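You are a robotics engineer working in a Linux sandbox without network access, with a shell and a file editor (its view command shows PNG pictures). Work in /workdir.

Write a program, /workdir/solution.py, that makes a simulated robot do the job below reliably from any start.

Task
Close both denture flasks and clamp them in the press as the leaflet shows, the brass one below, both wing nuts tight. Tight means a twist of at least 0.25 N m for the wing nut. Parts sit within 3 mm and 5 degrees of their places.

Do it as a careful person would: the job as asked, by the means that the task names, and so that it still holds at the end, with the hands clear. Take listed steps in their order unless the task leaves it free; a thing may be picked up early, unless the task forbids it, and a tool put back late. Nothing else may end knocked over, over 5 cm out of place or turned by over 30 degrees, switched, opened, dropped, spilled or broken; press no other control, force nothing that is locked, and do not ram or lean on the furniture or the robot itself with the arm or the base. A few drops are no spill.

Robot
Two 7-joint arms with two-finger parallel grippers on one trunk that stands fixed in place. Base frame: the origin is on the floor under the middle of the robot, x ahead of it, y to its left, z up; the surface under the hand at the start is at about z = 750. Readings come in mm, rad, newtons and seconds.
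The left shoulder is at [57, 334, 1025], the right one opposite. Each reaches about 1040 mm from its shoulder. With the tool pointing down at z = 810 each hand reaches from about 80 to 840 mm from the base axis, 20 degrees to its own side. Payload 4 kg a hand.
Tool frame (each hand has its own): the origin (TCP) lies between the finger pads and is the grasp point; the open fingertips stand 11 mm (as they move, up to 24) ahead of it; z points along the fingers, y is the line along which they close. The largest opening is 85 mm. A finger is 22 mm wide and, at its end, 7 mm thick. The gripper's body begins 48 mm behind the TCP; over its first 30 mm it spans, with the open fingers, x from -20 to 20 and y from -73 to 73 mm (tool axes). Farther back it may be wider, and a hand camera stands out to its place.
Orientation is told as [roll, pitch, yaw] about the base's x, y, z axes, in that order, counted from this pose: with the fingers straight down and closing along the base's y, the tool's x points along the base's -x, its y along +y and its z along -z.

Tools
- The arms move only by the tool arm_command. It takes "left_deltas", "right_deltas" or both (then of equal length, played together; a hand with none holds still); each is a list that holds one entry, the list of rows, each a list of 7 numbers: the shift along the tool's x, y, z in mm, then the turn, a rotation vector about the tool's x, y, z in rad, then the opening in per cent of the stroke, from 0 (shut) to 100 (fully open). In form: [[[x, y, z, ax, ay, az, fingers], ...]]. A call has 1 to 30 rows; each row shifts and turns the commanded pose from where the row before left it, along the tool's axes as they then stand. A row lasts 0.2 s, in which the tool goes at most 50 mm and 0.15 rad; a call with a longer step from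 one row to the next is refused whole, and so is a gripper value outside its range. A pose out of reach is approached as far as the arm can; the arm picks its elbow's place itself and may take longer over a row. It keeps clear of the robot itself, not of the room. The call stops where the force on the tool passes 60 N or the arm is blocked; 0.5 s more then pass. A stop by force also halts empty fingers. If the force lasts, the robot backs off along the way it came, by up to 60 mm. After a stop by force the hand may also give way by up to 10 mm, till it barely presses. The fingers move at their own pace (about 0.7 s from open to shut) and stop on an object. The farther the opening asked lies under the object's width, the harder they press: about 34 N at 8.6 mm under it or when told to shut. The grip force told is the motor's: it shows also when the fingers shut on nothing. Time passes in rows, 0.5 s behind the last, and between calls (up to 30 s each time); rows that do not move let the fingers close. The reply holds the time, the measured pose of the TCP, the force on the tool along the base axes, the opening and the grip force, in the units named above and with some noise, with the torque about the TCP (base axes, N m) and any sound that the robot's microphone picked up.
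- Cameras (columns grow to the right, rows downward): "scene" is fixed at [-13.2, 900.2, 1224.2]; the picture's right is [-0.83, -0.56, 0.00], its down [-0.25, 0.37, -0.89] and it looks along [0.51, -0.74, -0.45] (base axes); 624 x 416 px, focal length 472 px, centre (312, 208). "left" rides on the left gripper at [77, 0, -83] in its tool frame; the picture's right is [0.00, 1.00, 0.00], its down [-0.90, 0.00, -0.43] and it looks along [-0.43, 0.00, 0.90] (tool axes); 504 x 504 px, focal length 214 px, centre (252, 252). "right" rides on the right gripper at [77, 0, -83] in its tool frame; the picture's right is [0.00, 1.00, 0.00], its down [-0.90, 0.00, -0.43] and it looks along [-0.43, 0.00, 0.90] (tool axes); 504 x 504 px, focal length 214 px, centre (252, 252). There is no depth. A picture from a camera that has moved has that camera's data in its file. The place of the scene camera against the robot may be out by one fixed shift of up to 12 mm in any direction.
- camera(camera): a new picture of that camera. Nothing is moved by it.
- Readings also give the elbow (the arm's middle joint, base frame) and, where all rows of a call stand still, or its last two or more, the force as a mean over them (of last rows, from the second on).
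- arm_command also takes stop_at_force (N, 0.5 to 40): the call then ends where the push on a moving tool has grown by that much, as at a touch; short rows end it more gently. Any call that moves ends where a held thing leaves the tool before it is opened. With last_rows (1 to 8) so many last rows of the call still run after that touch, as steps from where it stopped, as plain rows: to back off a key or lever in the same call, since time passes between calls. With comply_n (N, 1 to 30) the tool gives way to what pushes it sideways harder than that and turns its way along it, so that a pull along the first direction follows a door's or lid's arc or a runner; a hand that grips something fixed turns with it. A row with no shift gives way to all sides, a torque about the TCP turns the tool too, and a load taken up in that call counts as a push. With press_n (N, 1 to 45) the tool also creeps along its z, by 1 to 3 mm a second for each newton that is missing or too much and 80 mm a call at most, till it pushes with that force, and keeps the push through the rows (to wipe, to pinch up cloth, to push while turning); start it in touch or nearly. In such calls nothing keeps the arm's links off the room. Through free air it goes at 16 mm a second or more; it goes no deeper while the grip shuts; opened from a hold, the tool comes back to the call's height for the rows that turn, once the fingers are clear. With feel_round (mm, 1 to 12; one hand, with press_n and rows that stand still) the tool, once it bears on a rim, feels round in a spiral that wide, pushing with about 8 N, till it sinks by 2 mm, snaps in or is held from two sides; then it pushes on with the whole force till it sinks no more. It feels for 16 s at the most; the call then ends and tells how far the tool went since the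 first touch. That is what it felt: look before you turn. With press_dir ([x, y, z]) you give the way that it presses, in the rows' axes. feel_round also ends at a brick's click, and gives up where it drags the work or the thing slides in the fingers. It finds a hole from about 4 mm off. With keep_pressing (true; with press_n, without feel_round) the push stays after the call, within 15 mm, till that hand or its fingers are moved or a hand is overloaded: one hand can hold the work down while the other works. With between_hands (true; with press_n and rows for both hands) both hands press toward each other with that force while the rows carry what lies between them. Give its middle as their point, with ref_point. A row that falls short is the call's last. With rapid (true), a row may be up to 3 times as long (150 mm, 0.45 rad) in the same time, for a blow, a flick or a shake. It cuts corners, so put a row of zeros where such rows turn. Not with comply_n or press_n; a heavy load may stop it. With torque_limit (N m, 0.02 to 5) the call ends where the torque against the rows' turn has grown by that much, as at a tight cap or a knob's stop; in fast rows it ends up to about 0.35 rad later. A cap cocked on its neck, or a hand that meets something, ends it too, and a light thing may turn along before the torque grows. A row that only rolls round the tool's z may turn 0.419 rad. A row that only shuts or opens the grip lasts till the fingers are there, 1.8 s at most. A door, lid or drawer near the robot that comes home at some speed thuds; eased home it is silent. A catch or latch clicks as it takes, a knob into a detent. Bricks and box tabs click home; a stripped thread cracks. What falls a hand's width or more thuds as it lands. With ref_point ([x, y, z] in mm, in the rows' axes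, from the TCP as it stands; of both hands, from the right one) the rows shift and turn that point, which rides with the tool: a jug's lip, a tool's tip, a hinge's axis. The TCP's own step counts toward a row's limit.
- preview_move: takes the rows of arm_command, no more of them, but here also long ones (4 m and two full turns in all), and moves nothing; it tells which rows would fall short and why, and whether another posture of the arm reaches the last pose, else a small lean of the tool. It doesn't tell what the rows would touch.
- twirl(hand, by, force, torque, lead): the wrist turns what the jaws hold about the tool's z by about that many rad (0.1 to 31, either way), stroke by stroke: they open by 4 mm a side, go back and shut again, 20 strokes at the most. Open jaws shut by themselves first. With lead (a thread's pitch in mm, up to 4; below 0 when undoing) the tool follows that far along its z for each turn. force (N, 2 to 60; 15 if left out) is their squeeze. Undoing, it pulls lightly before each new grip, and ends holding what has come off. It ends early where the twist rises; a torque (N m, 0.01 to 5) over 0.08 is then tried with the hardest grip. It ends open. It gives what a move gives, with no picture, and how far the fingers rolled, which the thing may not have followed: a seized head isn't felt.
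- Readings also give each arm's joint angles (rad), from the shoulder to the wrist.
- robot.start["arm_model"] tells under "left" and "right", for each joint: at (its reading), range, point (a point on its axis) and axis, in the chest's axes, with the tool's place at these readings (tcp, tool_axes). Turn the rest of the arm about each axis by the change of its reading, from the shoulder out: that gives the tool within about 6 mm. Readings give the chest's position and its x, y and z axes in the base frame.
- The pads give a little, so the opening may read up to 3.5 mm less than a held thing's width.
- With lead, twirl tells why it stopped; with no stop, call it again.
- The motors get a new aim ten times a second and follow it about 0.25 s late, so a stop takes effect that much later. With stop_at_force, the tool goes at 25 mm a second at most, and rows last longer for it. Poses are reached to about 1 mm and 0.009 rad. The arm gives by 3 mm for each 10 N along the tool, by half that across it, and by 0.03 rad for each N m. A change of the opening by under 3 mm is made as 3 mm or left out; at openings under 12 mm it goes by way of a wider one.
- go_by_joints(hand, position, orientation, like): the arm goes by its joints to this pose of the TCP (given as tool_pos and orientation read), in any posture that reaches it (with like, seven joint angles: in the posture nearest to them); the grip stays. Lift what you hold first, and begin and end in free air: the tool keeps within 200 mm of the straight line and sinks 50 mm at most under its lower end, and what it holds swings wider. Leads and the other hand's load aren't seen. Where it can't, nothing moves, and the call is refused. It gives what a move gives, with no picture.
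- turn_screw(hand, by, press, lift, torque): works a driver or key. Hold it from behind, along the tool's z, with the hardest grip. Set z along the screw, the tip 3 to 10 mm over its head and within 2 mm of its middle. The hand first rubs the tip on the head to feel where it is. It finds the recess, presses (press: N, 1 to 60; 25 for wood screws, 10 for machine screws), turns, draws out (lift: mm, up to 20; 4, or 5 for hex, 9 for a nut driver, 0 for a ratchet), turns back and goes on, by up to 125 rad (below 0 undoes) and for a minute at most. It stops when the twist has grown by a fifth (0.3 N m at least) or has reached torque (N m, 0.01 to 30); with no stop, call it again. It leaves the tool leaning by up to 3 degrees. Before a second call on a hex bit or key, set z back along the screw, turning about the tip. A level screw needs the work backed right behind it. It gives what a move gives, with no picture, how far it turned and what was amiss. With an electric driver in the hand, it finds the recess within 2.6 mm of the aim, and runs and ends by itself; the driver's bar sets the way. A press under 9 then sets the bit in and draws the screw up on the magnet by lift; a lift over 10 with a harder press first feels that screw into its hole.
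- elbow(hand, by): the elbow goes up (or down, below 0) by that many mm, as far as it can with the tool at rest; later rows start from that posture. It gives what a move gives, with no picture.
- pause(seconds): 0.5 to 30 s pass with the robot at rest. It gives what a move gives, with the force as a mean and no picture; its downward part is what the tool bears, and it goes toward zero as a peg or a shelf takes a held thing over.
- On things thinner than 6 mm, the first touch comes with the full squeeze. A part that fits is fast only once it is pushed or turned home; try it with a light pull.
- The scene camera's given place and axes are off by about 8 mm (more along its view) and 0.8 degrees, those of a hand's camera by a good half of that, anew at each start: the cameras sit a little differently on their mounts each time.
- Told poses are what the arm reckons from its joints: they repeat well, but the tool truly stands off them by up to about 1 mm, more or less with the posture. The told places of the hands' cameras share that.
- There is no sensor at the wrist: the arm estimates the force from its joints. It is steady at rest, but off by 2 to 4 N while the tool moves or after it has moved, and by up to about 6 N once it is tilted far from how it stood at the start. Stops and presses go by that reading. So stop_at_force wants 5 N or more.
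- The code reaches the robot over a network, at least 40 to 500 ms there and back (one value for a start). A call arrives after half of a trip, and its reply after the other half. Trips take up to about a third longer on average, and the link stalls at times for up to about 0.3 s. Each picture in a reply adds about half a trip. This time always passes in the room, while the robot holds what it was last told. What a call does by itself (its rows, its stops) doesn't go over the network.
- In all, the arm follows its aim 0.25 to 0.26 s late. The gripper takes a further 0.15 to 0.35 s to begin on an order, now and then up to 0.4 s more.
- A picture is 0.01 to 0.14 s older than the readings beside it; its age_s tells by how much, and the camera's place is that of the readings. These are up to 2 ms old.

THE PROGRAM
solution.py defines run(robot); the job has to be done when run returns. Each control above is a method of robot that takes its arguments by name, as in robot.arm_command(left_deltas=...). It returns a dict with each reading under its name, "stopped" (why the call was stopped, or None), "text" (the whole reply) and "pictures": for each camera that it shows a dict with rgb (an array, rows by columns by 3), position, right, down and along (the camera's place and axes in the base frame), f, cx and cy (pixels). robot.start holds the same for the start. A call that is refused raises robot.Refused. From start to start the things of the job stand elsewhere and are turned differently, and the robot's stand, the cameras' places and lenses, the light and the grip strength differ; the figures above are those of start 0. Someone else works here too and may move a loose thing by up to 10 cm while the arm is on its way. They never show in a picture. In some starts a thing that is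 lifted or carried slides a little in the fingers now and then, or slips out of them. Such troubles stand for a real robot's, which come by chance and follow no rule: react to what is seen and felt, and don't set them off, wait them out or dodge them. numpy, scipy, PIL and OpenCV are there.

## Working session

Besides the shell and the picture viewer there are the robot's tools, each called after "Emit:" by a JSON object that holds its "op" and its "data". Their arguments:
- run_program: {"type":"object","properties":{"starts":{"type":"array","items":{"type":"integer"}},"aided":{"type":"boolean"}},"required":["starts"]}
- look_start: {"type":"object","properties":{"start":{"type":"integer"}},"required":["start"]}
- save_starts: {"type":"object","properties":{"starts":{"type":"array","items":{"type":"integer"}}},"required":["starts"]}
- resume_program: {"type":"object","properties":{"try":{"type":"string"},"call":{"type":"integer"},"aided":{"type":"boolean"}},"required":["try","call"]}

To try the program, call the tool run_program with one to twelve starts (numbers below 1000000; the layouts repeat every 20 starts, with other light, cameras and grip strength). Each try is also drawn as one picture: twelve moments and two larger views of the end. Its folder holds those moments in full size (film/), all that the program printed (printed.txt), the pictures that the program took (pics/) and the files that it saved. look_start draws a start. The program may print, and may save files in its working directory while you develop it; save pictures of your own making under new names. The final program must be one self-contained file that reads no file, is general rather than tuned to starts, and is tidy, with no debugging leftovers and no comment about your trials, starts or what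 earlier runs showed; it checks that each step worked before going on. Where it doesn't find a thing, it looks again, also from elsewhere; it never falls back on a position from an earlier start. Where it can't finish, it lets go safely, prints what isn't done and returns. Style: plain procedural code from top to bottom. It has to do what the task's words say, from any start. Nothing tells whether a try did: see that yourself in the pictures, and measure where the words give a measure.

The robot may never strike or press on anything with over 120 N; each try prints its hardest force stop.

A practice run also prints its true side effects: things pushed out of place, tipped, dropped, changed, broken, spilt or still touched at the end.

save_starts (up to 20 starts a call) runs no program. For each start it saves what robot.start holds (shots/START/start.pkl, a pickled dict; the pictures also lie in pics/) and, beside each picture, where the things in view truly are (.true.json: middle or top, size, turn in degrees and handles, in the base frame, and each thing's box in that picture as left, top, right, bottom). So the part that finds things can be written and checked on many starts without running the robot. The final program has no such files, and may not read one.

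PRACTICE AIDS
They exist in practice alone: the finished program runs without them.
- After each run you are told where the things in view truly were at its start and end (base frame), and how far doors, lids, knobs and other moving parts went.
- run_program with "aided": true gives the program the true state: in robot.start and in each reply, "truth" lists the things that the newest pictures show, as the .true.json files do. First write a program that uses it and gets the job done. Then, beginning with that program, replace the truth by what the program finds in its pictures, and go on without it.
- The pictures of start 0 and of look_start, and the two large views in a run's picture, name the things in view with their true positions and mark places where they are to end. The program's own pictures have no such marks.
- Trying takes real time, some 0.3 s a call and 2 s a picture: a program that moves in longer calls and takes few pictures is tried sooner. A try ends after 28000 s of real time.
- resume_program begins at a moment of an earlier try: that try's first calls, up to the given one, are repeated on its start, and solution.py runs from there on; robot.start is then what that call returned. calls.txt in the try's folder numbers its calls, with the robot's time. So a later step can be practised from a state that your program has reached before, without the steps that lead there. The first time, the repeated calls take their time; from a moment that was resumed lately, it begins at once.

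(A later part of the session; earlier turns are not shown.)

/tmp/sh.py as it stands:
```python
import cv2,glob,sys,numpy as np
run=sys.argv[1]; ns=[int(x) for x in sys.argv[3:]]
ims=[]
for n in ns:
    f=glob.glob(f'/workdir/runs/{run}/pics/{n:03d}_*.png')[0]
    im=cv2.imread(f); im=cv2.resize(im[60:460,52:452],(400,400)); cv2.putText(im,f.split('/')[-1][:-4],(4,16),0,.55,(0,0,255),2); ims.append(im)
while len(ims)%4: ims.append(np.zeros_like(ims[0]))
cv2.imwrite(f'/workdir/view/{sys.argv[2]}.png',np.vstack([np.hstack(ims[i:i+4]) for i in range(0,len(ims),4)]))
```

Emit:
{"op": "run_program", "data": {"starts": [196,197,198,199,200,201,215,234,202,207,219,220]}}

```text
start 196: the program ran to its end; ended at 1249 s after 522 calls; force stops 0; side effects: none; picture: runs/070_start196/film.png
truly, at the start (base frame, mm): flask press middle [489.0, 108.0, 843.0], turned -100.0 degrees; brass flask bottom middle [373.0, 443.0, 778.0], turned -100.0 degrees; brass flask ring middle [518.0, 485.0, 775.0], turned -14.0 degrees; brass flask lid middle [455.0, 322.0, 766.0], turned 89.0 degrees; alloy flask bottom middle [295.0, -1.0, 776.0], turned 141.0 degrees; alloy flask ring middle [521.0, -59.0, 775.0], turned 93.0 degrees; alloy flask lid middle [413.0, -213.0, 766.0], turned 162.0 degrees; pressure bar middle [274.0, -231.0, 768.0], turned -89.0 degrees; press spring middle [301.0, 174.0, 761.0], turned -120.0 degrees; press spring middle [382.0, 590.0, 761.0], turned -92.0 degrees; wing nut middle [198.0, 434.0, 763.0], turned -40.0 degrees; wing nut middle [368.0, 137.0, 763.0], turned 96.0 degrees; right flask board middle [405.0, -160.0, 758.0], turned -90.0 degrees; left flask board middle [405.0, 390.0, 760.0], turned -90.0 degrees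; flask press leaflet middle [727.0, 115.0, 883.0], turned -91.0 degrees
truly, at the end (base frame, mm): flask press middle [489.0, 108.0, 843.0], turned -100.0 degrees; brass flask bottom middle [489.0, 108.0, 786.0], turned -101.0 degrees; brass flask ring middle [489.0, 109.0, 807.0], turned -101.0 degrees; brass flask lid middle [489.0, 109.0, 826.0], turned 80.0 degrees; alloy flask bottom middle [489.0, 108.0, 848.0], turned -100.0 degrees; alloy flask ring middle [489.0, 108.0, 869.0], turned 80.0 degrees; alloy flask lid middle [489.0, 108.0, 888.0], turned -100.0 degrees; pressure bar middle [489.0, 108.0, 896.0], turned 80.0 degrees; press spring middle [501.0, 173.0, 913.0], turned -112.0 degrees; press spring middle [478.0, 43.0, 913.0], turned -109.0 degrees; wing nut middle [477.0, 43.0, 937.0], turned -173.0 degrees; wing nut middle [500.0, 173.0, 937.0], turned 147.0 degrees; left flask board middle [405.0, 390.0, 760.0], turned -90.0 degrees; right flask board middle [405.0, -160.0, 758.0], turned -90.0 degrees
brass bottom: it has slipped out of the fingers
brass bottom: it has slipped out of the fingers
brass bottom: it has slipped out of the fingers
Both flasks are clamped in the press and both nuts are tight.

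start 197: the program ran to its end; ended at 1045 s after 465 calls; force stops 0; side effects: none; picture: runs/070_start197/film.png
truly, at the start (base frame, mm): flask press middle [458.0, 117.0, 843.0], turned -102.0 degrees; brass flask bottom middle [406.0, 564.0, 777.0], turned -68.0 degrees; brass flask ring middle [587.0, 490.0, 773.0], turned -68.0 degrees; brass flask lid middle [282.0, 180.0, 758.0], turned 13.0 degrees; alloy flask bottom middle [276.0, -31.0, 778.0], turned 70.0 degrees; alloy flask ring middle [536.0, -112.0, 775.0], turned -178.0 degrees; alloy flask lid middle [490.0, -305.0, 765.0], turned 135.0 degrees; pressure bar middle [422.0, -78.0, 764.0], turned 67.0 degrees; press spring middle [502.0, 351.0, 769.0], turned -152.0 degrees; press spring middle [318.0, 438.0, 769.0], turned -107.0 degrees; wing nut middle [305.0, 79.0, 763.0], turned -176.0 degrees; wing nut middle [244.0, 389.0, 771.0], turned -148.0 degrees; right flask board middle [407.0, -148.0, 758.0], turned -95.0 degrees; left flask board middle [401.0, 419.0, 760.0], turned -90.0 degrees; flask press leaflet middle [719.0, 118.0, 883.0], turned -90.0 degrees
truly, at the end (base frame, mm): flask press middle [458.0, 117.0, 843.0], turned -102.0 degrees; brass flask bottom middle [458.0, 117.0, 786.0], turned -102.0 degrees; brass flask ring middle [458.0, 117.0, 807.0], turned -102.0 degrees; brass flask lid middle [459.0, 117.0, 826.0], turned -102.0 degrees; alloy flask bottom middle [458.0, 117.0, 848.0], turned -102.0 degrees; alloy flask ring middle [458.0, 117.0, 869.0], turned -102.0 degrees; alloy flask lid middle [457.0, 117.0, 888.0], turned -102.0 degrees; pressure bar middle [458.0, 117.0, 896.0], turned 78.0 degrees; press spring middle [444.0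, 52.0, 913.0], turned -174.0 degrees; press spring middle [471.0, 181.0, 913.0], turned -124.0 degrees; wing nut middle [444.0, 53.0, 937.0], turned 117.0 degrees; wing nut middle [471.0, 182.0, 937.0], turned -160.0 degrees; left flask board middle [401.0, 419.0, 760.0], turned -90.0 degrees; right flask board middle [407.0, -148.0, 758.0], turned -95.0 degrees; flask press leaflet middle [719.0, 118.0, 883.0], turned -90.0 degrees
brass bottom: it has slipped out of the fingers
Both flasks are clamped in the press and both nuts are tight.

start 198: the program ran to its end; ended at 1136 s after 450 calls; force stops 0; side effects: none; picture: runs/070_start198/film.png
truly, at the start (base frame, mm): flask press middle [477.0, 52.0, 843.0], turned -114.0 degrees; brass flask bottom middle [288.0, 438.0, 778.0], turned 13.0 degrees; brass flask ring middle [467.0, 461.0, 775.0], turned -13.0 degrees; brass flask lid middle [479.0, 260.0, 766.0], turned -9.0 degrees; alloy flask bottom middle [301.0, -196.0, 778.0], turned 74.0 degrees; alloy flask ring middle [505.0, -160.0, 775.0], turned 12.0 degrees; alloy flask lid middle [559.0, -317.0, 765.0], turned -50.0 degrees; pressure bar middle [398.0, -369.0, 763.0], turned 48.0 degrees; press spring middle [400.0, 285.0, 769.0], turned 132.0 degrees; press spring middle [273.0, 56.0, 761.0], turned -114.0 degrees; wing nut middle [338.0, 57.0, 763.0], turned -107.0 degrees; wing nut middle [300.0, 204.0, 760.0], turned -10.0 degrees; left flask board middle [408.0, 358.0, 760.0], turned -95.0 degrees; flask press leaflet middle [740.0, 31.0, 883.0], turned -97.0 degrees; right flask board middle [390.0, -224.0, 758.0], turned -90.0 degrees
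truly, at the end (base frame, mm): flask press middle [477.0, 52.0, 843.0], turned -114.0 degrees; brass flask bottom middle [478.0, 52.0, 786.0], turned -115.0 degrees; brass flask ring middle [478.0, 51.0, 807.0], turned -115.0 degrees; brass flask lid middle [478.0, 52.0, 826.0], turned 65.0 degrees; alloy flask bottom middle [478.0, 52.0, 848.0], turned -114.0 degrees; alloy flask ring middle [477.0, 52.0, 869.0], turned 66.0 degrees; alloy flask lid middle [477.0, 52.0, 888.0], turned -115.0 degrees; pressure bar middle [478.0, 52.0, 896.0], turned 66.0 degrees; press spring middle [505.0, 112.0, 913.0], turned 124.0 degrees; press spring middle [449.0, -8.0, 912.0], turned -127.0 degrees; wing nut middle [505.0, 112.0, 937.0], turned 99.0 degrees; wing nut middle [450.0, -8.0, 936.0], turned -138.0 degrees; left flask board middle [408.0, 358.0, 760.0], turned -95.0 degrees; right flask board middle [390.0, -224.0, 758.0], turned -90.0 degrees
alloy ring: it has been moved
Both flasks are clamped in the press and both nuts are tight.

start 199: the program ran to its end; ended at 1107 s after 465 calls; force stops 0; side effects: none; picture: runs/070_start199/film.png
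truly, at the start (base frame, mm): flask press middle [591.0, 62.0, 843.0], turned -77.0 degrees; brass flask bottom middle [458.0, 527.0, 775.0], turned 127.0 degrees; brass flask ring middle [616.0, 535.0, 773.0], turned -17.0 degrees; brass flask lid middle [430.0, 127.0, 758.0], turned 170.0 degrees; alloy flask bottom middle [445.0, -162.0, 778.0], turned 30.0 degrees; alloy flask ring middle [633.0, -143.0, 775.0], turned -53.0 degrees; alloy flask lid middle [695.0, -303.0, 766.0], turned 46.0 degrees; pressure bar middle [430.0, -363.0, 764.0], turned -62.0 degrees; press spring middle [372.0, 413.0, 761.0], turned 103.0 degrees; press spring middle [462.0, -29.0, 761.0], turned 126.0 degrees; wing nut middle [667.0, 286.0, 771.0], turned 105.0 degrees; wing nut middle [552.0, 234.0, 771.0], turned -99.0 degrees; left flask board middle [567.0, 368.0, 760.0], turned -88.0 degrees; right flask board middle [563.0, -234.0, 758.0], turned -88.0 degrees
truly, at the end (base frame, mm): flask press middle [591.0, 62.0, 843.0], turned -77.0 degrees; brass flask bottom middle [591.0, 62.0, 786.0], turned -77.0 degrees; brass flask ring middle [592.0, 62.0, 807.0], turned -77.0 degrees; brass flask lid middle [591.0, 62.0, 826.0], turned -77.0 degrees; alloy flask bottom middle [591.0, 62.0, 848.0], turned -77.0 degrees; alloy flask ring middle [591.0, 62.0, 869.0], turned -77.0 degrees; alloy flask lid middle [591.0, 62.0, 888.0], turned 103.0 degrees; pressure bar middle [591.0, 62.0, 896.0], turned 103.0 degrees; press spring middle [606.0, -3.0, 913.0], turned 103.0 degrees; press spring middle [576.0, 126.0, 912.0], turned 136.0 degrees; wing nut middle [606.0, -2.0, 937.0], turned -143.0 degrees; wing nut middle [576.0, 126.0, 936.0], turned 100.0 degrees; left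 flask board middle [567.0, 368.0, 760.0], turned -88.0 degrees; right flask board middle [563.0, -234.0, 758.0], turned -88.0 degrees
bar: it has slipped out of the fingers
Both flasks are clamped in the press and both nuts are tight.

start 200: the program ran to its end; ended at 1160 s after 489 calls; force stops 0; side effects: none; picture: runs/070_start200/film.png
truly, at the start (base frame, mm): flask press middle [455.0, 115.0, 843.0], turned -90.0 degrees; brass flask bottom middle [318.0, 453.0, 778.0], turned -89.0 degrees; brass flask ring middle [574.0, 505.0, 772.0], turned -12.0 degrees; brass flask lid middle [461.0, 314.0, 766.0], turned 17.0 degrees; alloy flask bottom middle [295.0, 126.0, 770.0], turned -40.0 degrees; alloy flask ring middle [279.0, -65.0, 775.0], turned -4.0 degrees; alloy flask lid middle [524.0, -237.0, 766.0], turned -108.0 degrees; pressure bar middle [314.0, -260.0, 770.0], turned 114.0 degrees; press spring middle [380.0, 562.0, 761.0], turned 32.0 degrees; press spring middle [566.0, 44.0, 761.0], turned 133.0 degrees; wing nut middle [297.0, 557.0, 759.0], turned 12.0 degrees; wing nut middle [363.0, 246.0, 771.0], turned -69.0 degrees; right flask board middle [412.0, -157.0, 758.0], turned -94.0 degrees; flask press leaflet middle [739.0, 102.0, 883.0], turned -91.0 degrees; left flask board middle [403.0, 384.0, 760.0], turned -89.0 degrees
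truly, at the end (base frame, mm): flask press middle [455.0, 115.0, 843.0], turned -90.0 degrees; brass flask bottom middle [455.0, 115.0, 786.0], turned -90.0 degrees; brass flask ring middle [456.0, 115.0, 807.0], turned -90.0 degrees; brass flask lid middle [456.0, 115.0, 826.0], turned 90.0 degrees; alloy flask bottom middle [455.0, 115.0, 848.0], turned -90.0 degrees; alloy flask ring middle [455.0, 115.0, 869.0], turned -90.0 degrees; alloy flask lid middle [455.0, 115.0, 888.0], turned -90.0 degrees; pressure bar middle [456.0, 115.0, 896.0], turned -90.0 degrees; press spring middle [454.0, 49.0, 913.0], turned 30.0 degrees; press spring middle [456.0, 181.0, 913.0], turned 146.0 degrees; wing nut middle [455.0, 49.0, 937.0], turned 162.0 degrees; wing nut middle [455.0, 181.0, 937.0], turned -39.0 degrees; left flask board middle [403.0, 384.0, 760.0], turned -89.0 degrees; right flask board middle [412.0, -157.0, 758.0], turned -94.0 degrees
Both flasks are clamped in the press and both nuts are tight.

start 201: the program ran to its end; ended at 1094 s after 474 calls; force stops 0; side effects: none; picture: runs/070_start201/film.png
truly, at the start (base frame, mm): flask press middle [516.0, 96.0, 843.0], turned -85.0 degrees; brass flask bottom middle [314.0, 481.0, 778.0], turned 165.0 degrees; brass flask ring middle [522.0, 508.0, 775.0], turned 38.0 degrees; brass flask lid middle [528.0, 271.0, 766.0], turned 90.0 degrees; alloy flask bottom middle [307.0, -132.0, 778.0], turned -170.0 degrees; alloy flask ring middle [521.0, -155.0, 775.0], turned -156.0 degrees; alloy flask lid middle [503.0, -335.0, 766.0], turned -66.0 degrees; pressure bar middle [330.0, -341.0, 766.0], turned -108.0 degrees; press spring middle [408.0, 229.0, 760.0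], turned 175.0 degrees; press spring middle [348.0, 58.0, 761.0], turned -125.0 degrees; wing nut middle [362.0, 352.0, 771.0], turned -170.0 degrees; wing nut middle [327.0, 213.0, 763.0], turned -58.0 degrees; right flask board middle [458.0, -196.0, 758.0], turned -87.0 degrees; left flask board middle [455.0, 390.0, 760.0], turned -90.0 degrees; flask press leaflet middle [757.0, 139.0, 883.0], turned -88.0 degrees
truly, at the end (base frame, mm): flask press middle [516.0, 96.0, 843.0], turned -85.0 degrees; brass flask bottom middle [516.0, 96.0, 786.0], turned -85.0 degrees; brass flask ring middle [516.0, 96.0, 807.0], turned -85.0 degrees; brass flask lid middle [517.0, 96.0, 826.0], turned 95.0 degrees; alloy flask bottom middle [516.0, 95.0, 848.0], turned -85.0 degrees; alloy flask ring middle [516.0, 96.0, 869.0], turned 95.0 degrees; alloy flask lid middle [516.0, 96.0, 888.0], turned 95.0 degrees; pressure bar middle [516.0, 96.0, 896.0], turned -84.0 degrees; press spring middle [509.0, 161.0, 913.0], turned -130.0 degrees; wing nut middle [521.0, 30.0, 936.0], turned 76.0 degrees; wing nut middle [510.0, 162.0, 937.0], turned 44.0 degrees; left flask board middle [455.0, 390.0, 760.0], turned -90.0 degrees; right flask board middle [458.0, -196.0, 758.0], turned -87.0 degrees
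brass bottom: it has slipped out of the fingers
Both flasks are clamped in the press and both nuts are tight.

start 215: the program ran to its end; ended at 1013 s after 450 calls; force stops 0; side effects: none; picture: runs/070_start215/film.png
truly, at the start (base frame, mm): flask press middle [585.0, 22.0, 843.0], turned -100.0 degrees; brass flask bottom middle [419.0, 284.0, 778.0], turned -88.0 degrees; brass flask ring middle [638.0, 337.0, 775.0], turned -95.0 degrees; brass flask lid middle [603.0, 205.0, 766.0], turned 80.0 degrees; alloy flask bottom middle [352.0, -108.0, 777.0], turned -34.0 degrees; alloy flask ring middle [576.0, -193.0, 775.0], turned -91.0 degrees; alloy flask lid middle [595.0, -413.0, 765.0], turned 149.0 degrees; pressure bar middle [434.0, -358.0, 771.0], turned 134.0 degrees; press spring middle [393.0, 0.0, 761.0], turned -130.0 degrees; press spring middle [403.0, 451.0, 760.0], turned 5.0 degrees; wing nut middle [375.0, 90.0, 763.0], turned 65.0 degrees; wing nut middle [323.0, 249.0, 763.0], turned -90.0 degrees; right flask board middle [491.0, -262.0, 758.0], turned -91.0 degrees; left flask board middle [505.0, 290.0, 760.0], turned -90.0 degrees; flask press leaflet middle [817.0, 26.0, 883.0], turned -87.0 degrees
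truly, at the end (base frame, mm): flask press middle [585.0, 22.0, 843.0], turned -100.0 degrees; brass flask bottom middle [585.0, 22.0, 786.0], turned -100.0 degrees; brass flask ring middle [586.0, 22.0, 807.0], turned -100.0 degrees; brass flask lid middle [585.0, 22.0, 826.0], turned 80.0 degrees; alloy flask bottom middle [585.0, 22.0, 848.0], turned -100.0 degrees; alloy flask ring middle [585.0, 22.0, 869.0], turned -100.0 degrees; alloy flask lid middle [585.0, 22.0, 888.0], turned -100.0 degrees; pressure bar middle [585.0, 22.0, 896.0], turned -100.0 degrees; press spring middle [596.0, 86.0, 913.0], turned -151.0 degrees; press spring middle [573.0, -43.0, 913.0], turned -54.0 degrees; wing nut middle [573.0, -43.0, 937.0], turned 32.0 degrees; wing nut middle [596.0, 87.0, 937.0], turned -10.0 degrees; right flask board middle [491.0, -262.0, 758.0], turned -91.0 degrees; left flask board middle [505.0, 290.0, 760.0], turned -90.0 degrees
Both flasks are clamped in the press and both nuts are tight.

start 234: the program ran to its end; ended at 1071 s after 461 calls; force stops 0; side effects: none; picture: runs/070_start234/film.png
truly, at the start (base frame, mm): flask press middle [583.0, 55.0, 843.0], turned -90.0 degrees; brass flask bottom middle [424.0, 103.0, 770.0], turned -9.0 degrees; brass flask ring middle [682.0, 408.0, 774.0], turned 81.0 degrees; brass flask lid middle [580.0, 241.0, 766.0], turned -32.0 degrees; alloy flask bottom middle [347.0, -121.0, 778.0], turned 5.0 degrees; alloy flask ring middle [485.0, -116.0, 775.0], turned -91.0 degrees; alloy flask lid middle [615.0, -301.0, 766.0], turned -103.0 degrees; pressure bar middle [372.0, -286.0, 768.0], turned -97.0 degrees; press spring middle [638.0, 534.0, 761.0], turned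 97.0 degrees; press spring middle [370.0, 503.0, 760.0], turned -176.0 degrees; wing nut middle [409.0, 412.0, 771.0], turned 112.0 degrees; wing nut middle [344.0, -4.0, 763.0], turned 151.0 degrees; right flask board middle [508.0, -194.0, 758.0], turned -92.0 degrees; left flask board middle [505.0, 340.0, 760.0], turned -90.0 degrees; flask press leaflet middle [797.0, 47.0, 883.0], turned -89.0 degrees
truly, at the end (base frame, mm): flask press middle [583.0, 55.0, 843.0], turned -90.0 degrees; brass flask bottom middle [583.0, 54.0, 786.0], turned -90.0 degrees; brass flask ring middle [584.0, 54.0, 807.0], turned -90.0 degrees; brass flask lid middle [584.0, 54.0, 826.0], turned -90.0 degrees; alloy flask bottom middle [583.0, 54.0, 848.0], turned -90.0 degrees; alloy flask ring middle [583.0, 54.0, 869.0], turned -91.0 degrees; alloy flask lid middle [582.0, 55.0, 888.0], turned -91.0 degrees; pressure bar middle [583.0, 55.0, 896.0], turned 90.0 degrees; press spring middle [583.0, 120.0, 913.0], turned 105.0 degrees; press spring middle [583.0, -12.0, 913.0], turned 13.0 degrees; wing nut middle [583.0, -11.0, 936.0], turned 95.0 degrees; wing nut middle [583.0, 121.0, 937.0], turned -152.0 degrees; left flask board middle [505.0, 340.0, 760.0], turned -90.0 degrees; right flask board middle [508.0, -194.0, 758.0], turned -92.0 degrees
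Both flasks are clamped in the press and both nuts are tight.

start 202: the program ran to its end; ended at 1002 s after 444 calls; force stops 0; side effects: none; picture: runs/070_start202/film.png
truly, at the start (base frame, mm): flask press middle [588.0, 64.0, 843.0], turned -99.0 degrees; brass flask bottom middle [332.0, 472.0, 778.0], turned -167.0 degrees; brass flask ring middle [570.0, 419.0, 775.0], turned -94.0 degrees; brass flask lid middle [570.0, 278.0, 766.0], turned -94.0 degrees; alloy flask bottom middle [381.0, -170.0, 778.0], turned 58.0 degrees; alloy flask ring middle [571.0, -119.0, 775.0], turned -34.0 degrees; alloy flask lid middle [586.0, -288.0, 766.0], turned 175.0 degrees; pressure bar middle [389.0, -338.0, 767.0], turned 81.0 degrees; press spring middle [746.0, 407.0, 761.0], turned 39.0 degrees; press spring middle [579.0, 182.0, 760.0], turned 170.0 degrees; wing nut middle [445.0, 121.0, 763.0], turned 85.0 degrees; wing nut middle [445.0, 32.0, 763.0], turned 112.0 degrees; left flask board middle [482.0, 355.0, 760.0], turned -94.0 degrees; right flask board middle [505.0, -210.0, 758.0], turned -90.0 degrees
truly, at the end (base frame, mm): flask press middle [588.0, 64.0, 843.0], turned -99.0 degrees; brass flask bottom middle [588.0, 63.0, 786.0], turned -99.0 degrees; brass flask ring middle [588.0, 63.0, 807.0], turned -99.0 degrees; brass flask lid middle [588.0, 64.0, 826.0], turned -99.0 degrees; alloy flask bottom middle [589.0, 63.0, 848.0], turned -99.0 degrees; alloy flask ring middle [589.0, 63.0, 869.0], turned -99.0 degrees; alloy flask lid middle [588.0, 63.0, 888.0], turned -99.0 degrees; pressure bar middle [587.0, 64.0, 896.0], turned -99.0 degrees; press spring middle [598.0, 129.0, 913.0], turned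 16.0 degrees; press spring middle [577.0, -2.0, 912.0], turned 65.0 degrees; wing nut middle [598.0, 129.0, 937.0], turned -101.0 degrees; wing nut middle [577.0, -1.0, 936.0], turned 129.0 degrees; left flask board middle [482.0, 355.0, 760.0], turned -94.0 degrees; right flask board middle [505.0, -210.0, 758.0], turned -90.0 degrees
second spring: it does not lie right
Both flasks are clamped in the press and both nuts are tight.

start 207: the program ran to its end; ended at 1083 s after 448 calls; force stops 0; side effects: none; picture: runs/070_start207/film.png
truly, at the start (base frame, mm): flask press middle [475.0, 129.0, 843.0], turned -79.0 degrees; brass flask bottom middle [349.0, 593.0, 775.0], turned 102.0 degrees; brass flask ring middle [534.0, 543.0, 775.0], turned 102.0 degrees; brass flask lid middle [523.0, 360.0, 766.0], turned 143.0 degrees; alloy flask bottom middle [317.0, -319.0, 778.0], turned 100.0 degrees; alloy flask ring middle [541.0, -114.0, 775.0], turned -90.0 degrees; alloy flask lid middle [556.0, -317.0, 766.0], turned -132.0 degrees; pressure bar middle [430.0, -310.0, 767.0], turned 98.0 degrees; press spring middle [337.0, 460.0, 769.0], turned -76.0 degrees; press spring middle [352.0, 79.0, 761.0], turned 61.0 degrees; wing nut middle [326.0, 153.0, 763.0], turned -130.0 degrees; wing nut middle [347.0, 295.0, 771.0], turned 65.0 degrees; right flask board middle [457.0, -184.0, 758.0], turned -90.0 degrees; left flask board middle [465.0, 429.0, 760.0], turned -91.0 degrees; flask press leaflet middle [785.0, 104.0, 883.0], turned -92.0 degrees
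truly, at the end (base frame, mm): flask press middle [475.0, 129.0, 843.0], turned -79.0 degrees; brass flask bottom middle [476.0, 129.0, 786.0], turned -80.0 degrees; brass flask ring middle [476.0, 129.0, 807.0], turned 100.0 degrees; brass flask lid middle [476.0, 129.0, 826.0], turned 100.0 degrees; alloy flask bottom middle [475.0, 129.0, 848.0], turned -80.0 degrees; alloy flask ring middle [475.0, 129.0, 869.0], turned -80.0 degrees; alloy flask lid middle [475.0, 129.0, 888.0], turned -80.0 degrees; pressure bar middle [476.0, 129.0, 896.0], turned 101.0 degrees; press spring middle [487.0, 63.0, 912.0], turned -70.0 degrees; press spring middle [463.0, 193.0, 913.0], turned 64.0 degrees; wing nut middle [463.0, 194.0, 937.0], turned 46.0 degrees; wing nut middle [487.0, 64.0, 936.0], turned 60.0 degrees; left flask board middle [465.0, 429.0, 760.0], turned -91.0 degrees; right flask board middle [457.0, -184.0, 758.0], turned -90.0 degrees
Both flasks are clamped in the press and both nuts are tight.

start 219: the program ran to its end; ended at 1038 s after 436 calls; force stops 0; side effects: none; picture: runs/070_start219/film.png
truly, at the start (base frame, mm): flask press middle [591.0, 62.0, 843.0], turned -77.0 degrees; brass flask bottom middle [458.0, 527.0, 775.0], turned 127.0 degrees; brass flask ring middle [616.0, 535.0, 773.0], turned -17.0 degrees; brass flask lid middle [430.0, 127.0, 758.0], turned 170.0 degrees; alloy flask bottom middle [445.0, -162.0, 778.0], turned 30.0 degrees; alloy flask ring middle [633.0, -143.0, 775.0], turned -53.0 degrees; alloy flask lid middle [695.0, -303.0, 766.0], turned 46.0 degrees; pressure bar middle [430.0, -363.0, 764.0], turned -62.0 degrees; press spring middle [372.0, 413.0, 761.0], turned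 103.0 degrees; press spring middle [462.0, -29.0, 761.0], turned 126.0 degrees; wing nut middle [667.0, 286.0, 771.0], turned 105.0 degrees; wing nut middle [552.0, 234.0, 771.0], turned -99.0 degrees; right flask board middle [563.0, -234.0, 758.0], turned -88.0 degrees; left flask board middle [567.0, 368.0, 760.0], turned -88.0 degrees
truly, at the end (base frame, mm): flask press middle [591.0, 62.0, 843.0], turned -77.0 degrees; brass flask bottom middle [591.0, 62.0, 786.0], turned -77.0 degrees; brass flask ring middle [590.0, 62.0, 807.0], turned -77.0 degrees; brass flask lid middle [590.0, 62.0, 826.0], turned -77.0 degrees; alloy flask bottom middle [590.0, 62.0, 848.0], turned -77.0 degrees; alloy flask ring middle [591.0, 62.0, 869.0], turned -77.0 degrees; alloy flask lid middle [591.0, 62.0, 888.0], turned 103.0 degrees; pressure bar middle [590.0, 62.0, 896.0], turned -77.0 degrees; press spring middle [606.0, -2.0, 913.0], turned 114.0 degrees; press spring middle [576.0, 126.0, 913.0], turned 135.0 degrees; wing nut middle [606.0, -2.0, 937.0], turned 139.0 degrees; wing nut middle [576.0, 126.0, 937.0], turned 171.0 degrees; left flask board middle [567.0, 368.0, 760.0], turned -88.0 degrees; right flask board middle [563.0, -234.0, 758.0], turned -88.0 degrees
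Both flasks are clamped in the press and both nuts are tight.

start 220: the program ran to its end; ended at 1023 s after 464 calls; force stops 0; side effects: none; picture: runs/070_start220/film.png
truly, at the start (base frame, mm): flask press middle [455.0, 115.0, 843.0], turned -90.0 degrees; brass flask bottom middle [317.0, 453.0, 778.0], turned -89.0 degrees; brass flask ring middle [574.0, 505.0, 772.0], turned -12.0 degrees; brass flask lid middle [461.0, 315.0, 766.0], turned 17.0 degrees; alloy flask bottom middle [295.0, 126.0, 770.0], turned -40.0 degrees; alloy flask ring middle [279.0, -65.0, 775.0], turned -3.0 degrees; alloy flask lid middle [525.0, -237.0, 766.0], turned -108.0 degrees; pressure bar middle [314.0, -260.0, 770.0], turned 114.0 degrees; press spring middle [380.0, 562.0, 761.0], turned 32.0 degrees; press spring middle [566.0, 44.0, 761.0], turned 133.0 degrees; wing nut middle [297.0, 557.0, 759.0], turned 12.0 degrees; wing nut middle [362.0, 246.0, 771.0], turned -69.0 degrees; left flask board middle [403.0, 385.0, 760.0], turned -89.0 degrees; right flask board middle [412.0, -157.0, 758.0], turned -93.0 degrees; flask press leaflet middle [739.0, 103.0, 883.0], turned -91.0 degrees
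truly, at the end (base frame, mm): flask press middle [455.0, 115.0, 843.0], turned -90.0 degrees; brass flask bottom middle [455.0, 115.0, 786.0], turned -90.0 degrees; brass flask ring middle [456.0, 115.0, 807.0], turned -90.0 degrees; brass flask lid middle [456.0, 115.0, 826.0], turned 90.0 degrees; alloy flask bottom middle [455.0, 115.0, 848.0], turned -90.0 degrees; alloy flask ring middle [455.0, 115.0, 869.0], turned -90.0 degrees; alloy flask lid middle [456.0, 115.0, 888.0], turned -89.0 degrees; pressure bar middle [455.0, 114.0, 896.0], turned -90.0 degrees; press spring middle [454.0, 48.0, 912.0], turned 24.0 degrees; press spring middle [455.0, 181.0, 913.0], turned 148.0 degrees; wing nut middle [455.0, 49.0, 936.0], turned 89.0 degrees; wing nut middle [455.0, 181.0, 937.0], turned 49.0 degrees; left flask board middle [403.0, 385.0, 760.0], turned -89.0 degrees; right flask board middle [412.0, -157.0, 758.0], turned -93.0 degrees
Both flasks are clamped in the press and both nuts are tight.
```

```bash
cd /workdir; ls runs/069_start187/pics/*.png | sed 's/.*\///;s/.png//' | tail -75 | tr '\n' ' '
```

```text
364_left 368_left 371_left 373_left 434_left 436_left 439_left 443_left 453_left 455_left 457_left 459_left 464_right 468_right 470_right 479_left 481_left 483_left 485_left 490_right 492_right 494_right 499_left 501_left 504_left 512_left 514_left 516_left 518_left 527_left 529_left 531_left 533_left 538_right 547_left 549_left 552_left 554_left 559_right 561_right 563_right 567_left 569_left 572_left 576_left 579_left 581_left 583_left 589_left 591_left 593_left 595_left 600_right 604_right 608_right 616_left 618_left 620_left 622_left 627_right 629_right 631_right 635_left 638_left 641_left 645_left 647_left 650_left 652_left 711_left 726_left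 743_right 753_left 762_left 764_left 
```

```bash
cd /workdir && python3 /tmp/sh.py 070_start201 a $(ls runs/070_start201/pics/*.png | sed 's/.*\///;s/_.*//' | tail -4 | sed 's/^0*//'); cmp solution.py runs/070_start220/solution.py && cmp solution.py runs/069_start182/solution.py && echo "same file"; cat runs/069_start*/printed.txt runs/070_start*/printed.txt | sed 's/^[a-z ]*: //' | sort | uniq -c; grep -l "slipped out" runs/069_start*/printed.txt runs/070_start*/printed.txt | wc -l; grep -nEi 'open\(|truth|pickle|\bstart [0-9]|trial|debug|TODO|imwrite|earlier' solution.py; grep -n "print(" solution.py; wc -l solution.py
```

```text
same file
     24 Both flasks are clamped in the press and both nuts are tight.
      1 it does not go into its place
      1 it does not lie right
      5 it has been moved
      5 it has shifted in the fingers
     26 it has slipped out of the fingers
      1 left hand out of reach, approached as far as the arm can
11
1839:        print(f"{thing['name']}: {trouble}")
1895:        print("Both flasks are clamped in the press and both nuts are tight.")
1898:        print(f"Stopped: {trouble}. Not done: {', '.join(undone)}.")
1901 solution.py
```

View /workdir/view/a.png

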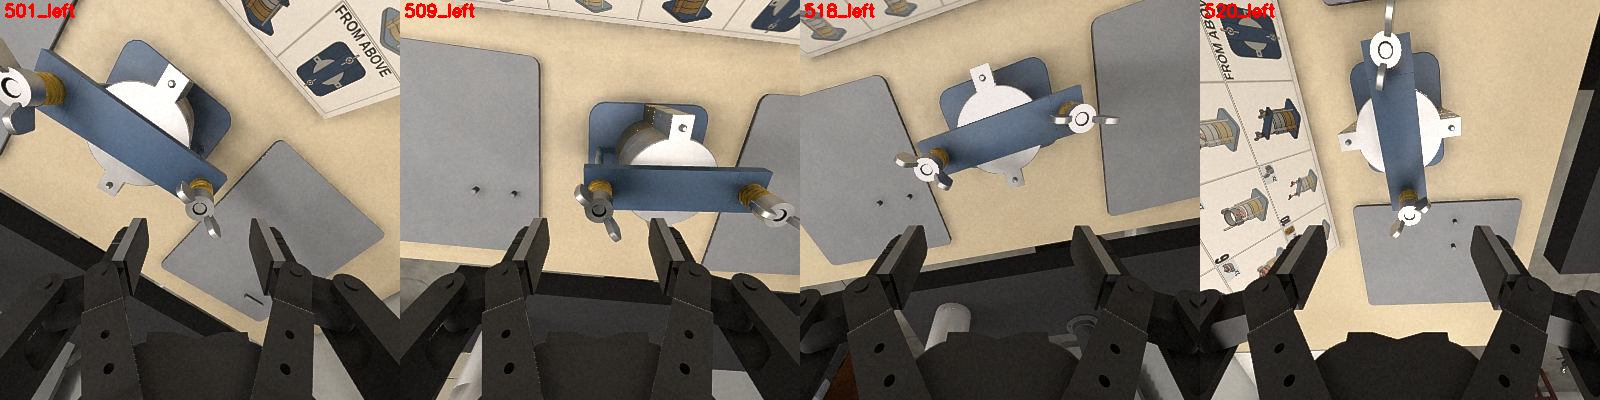

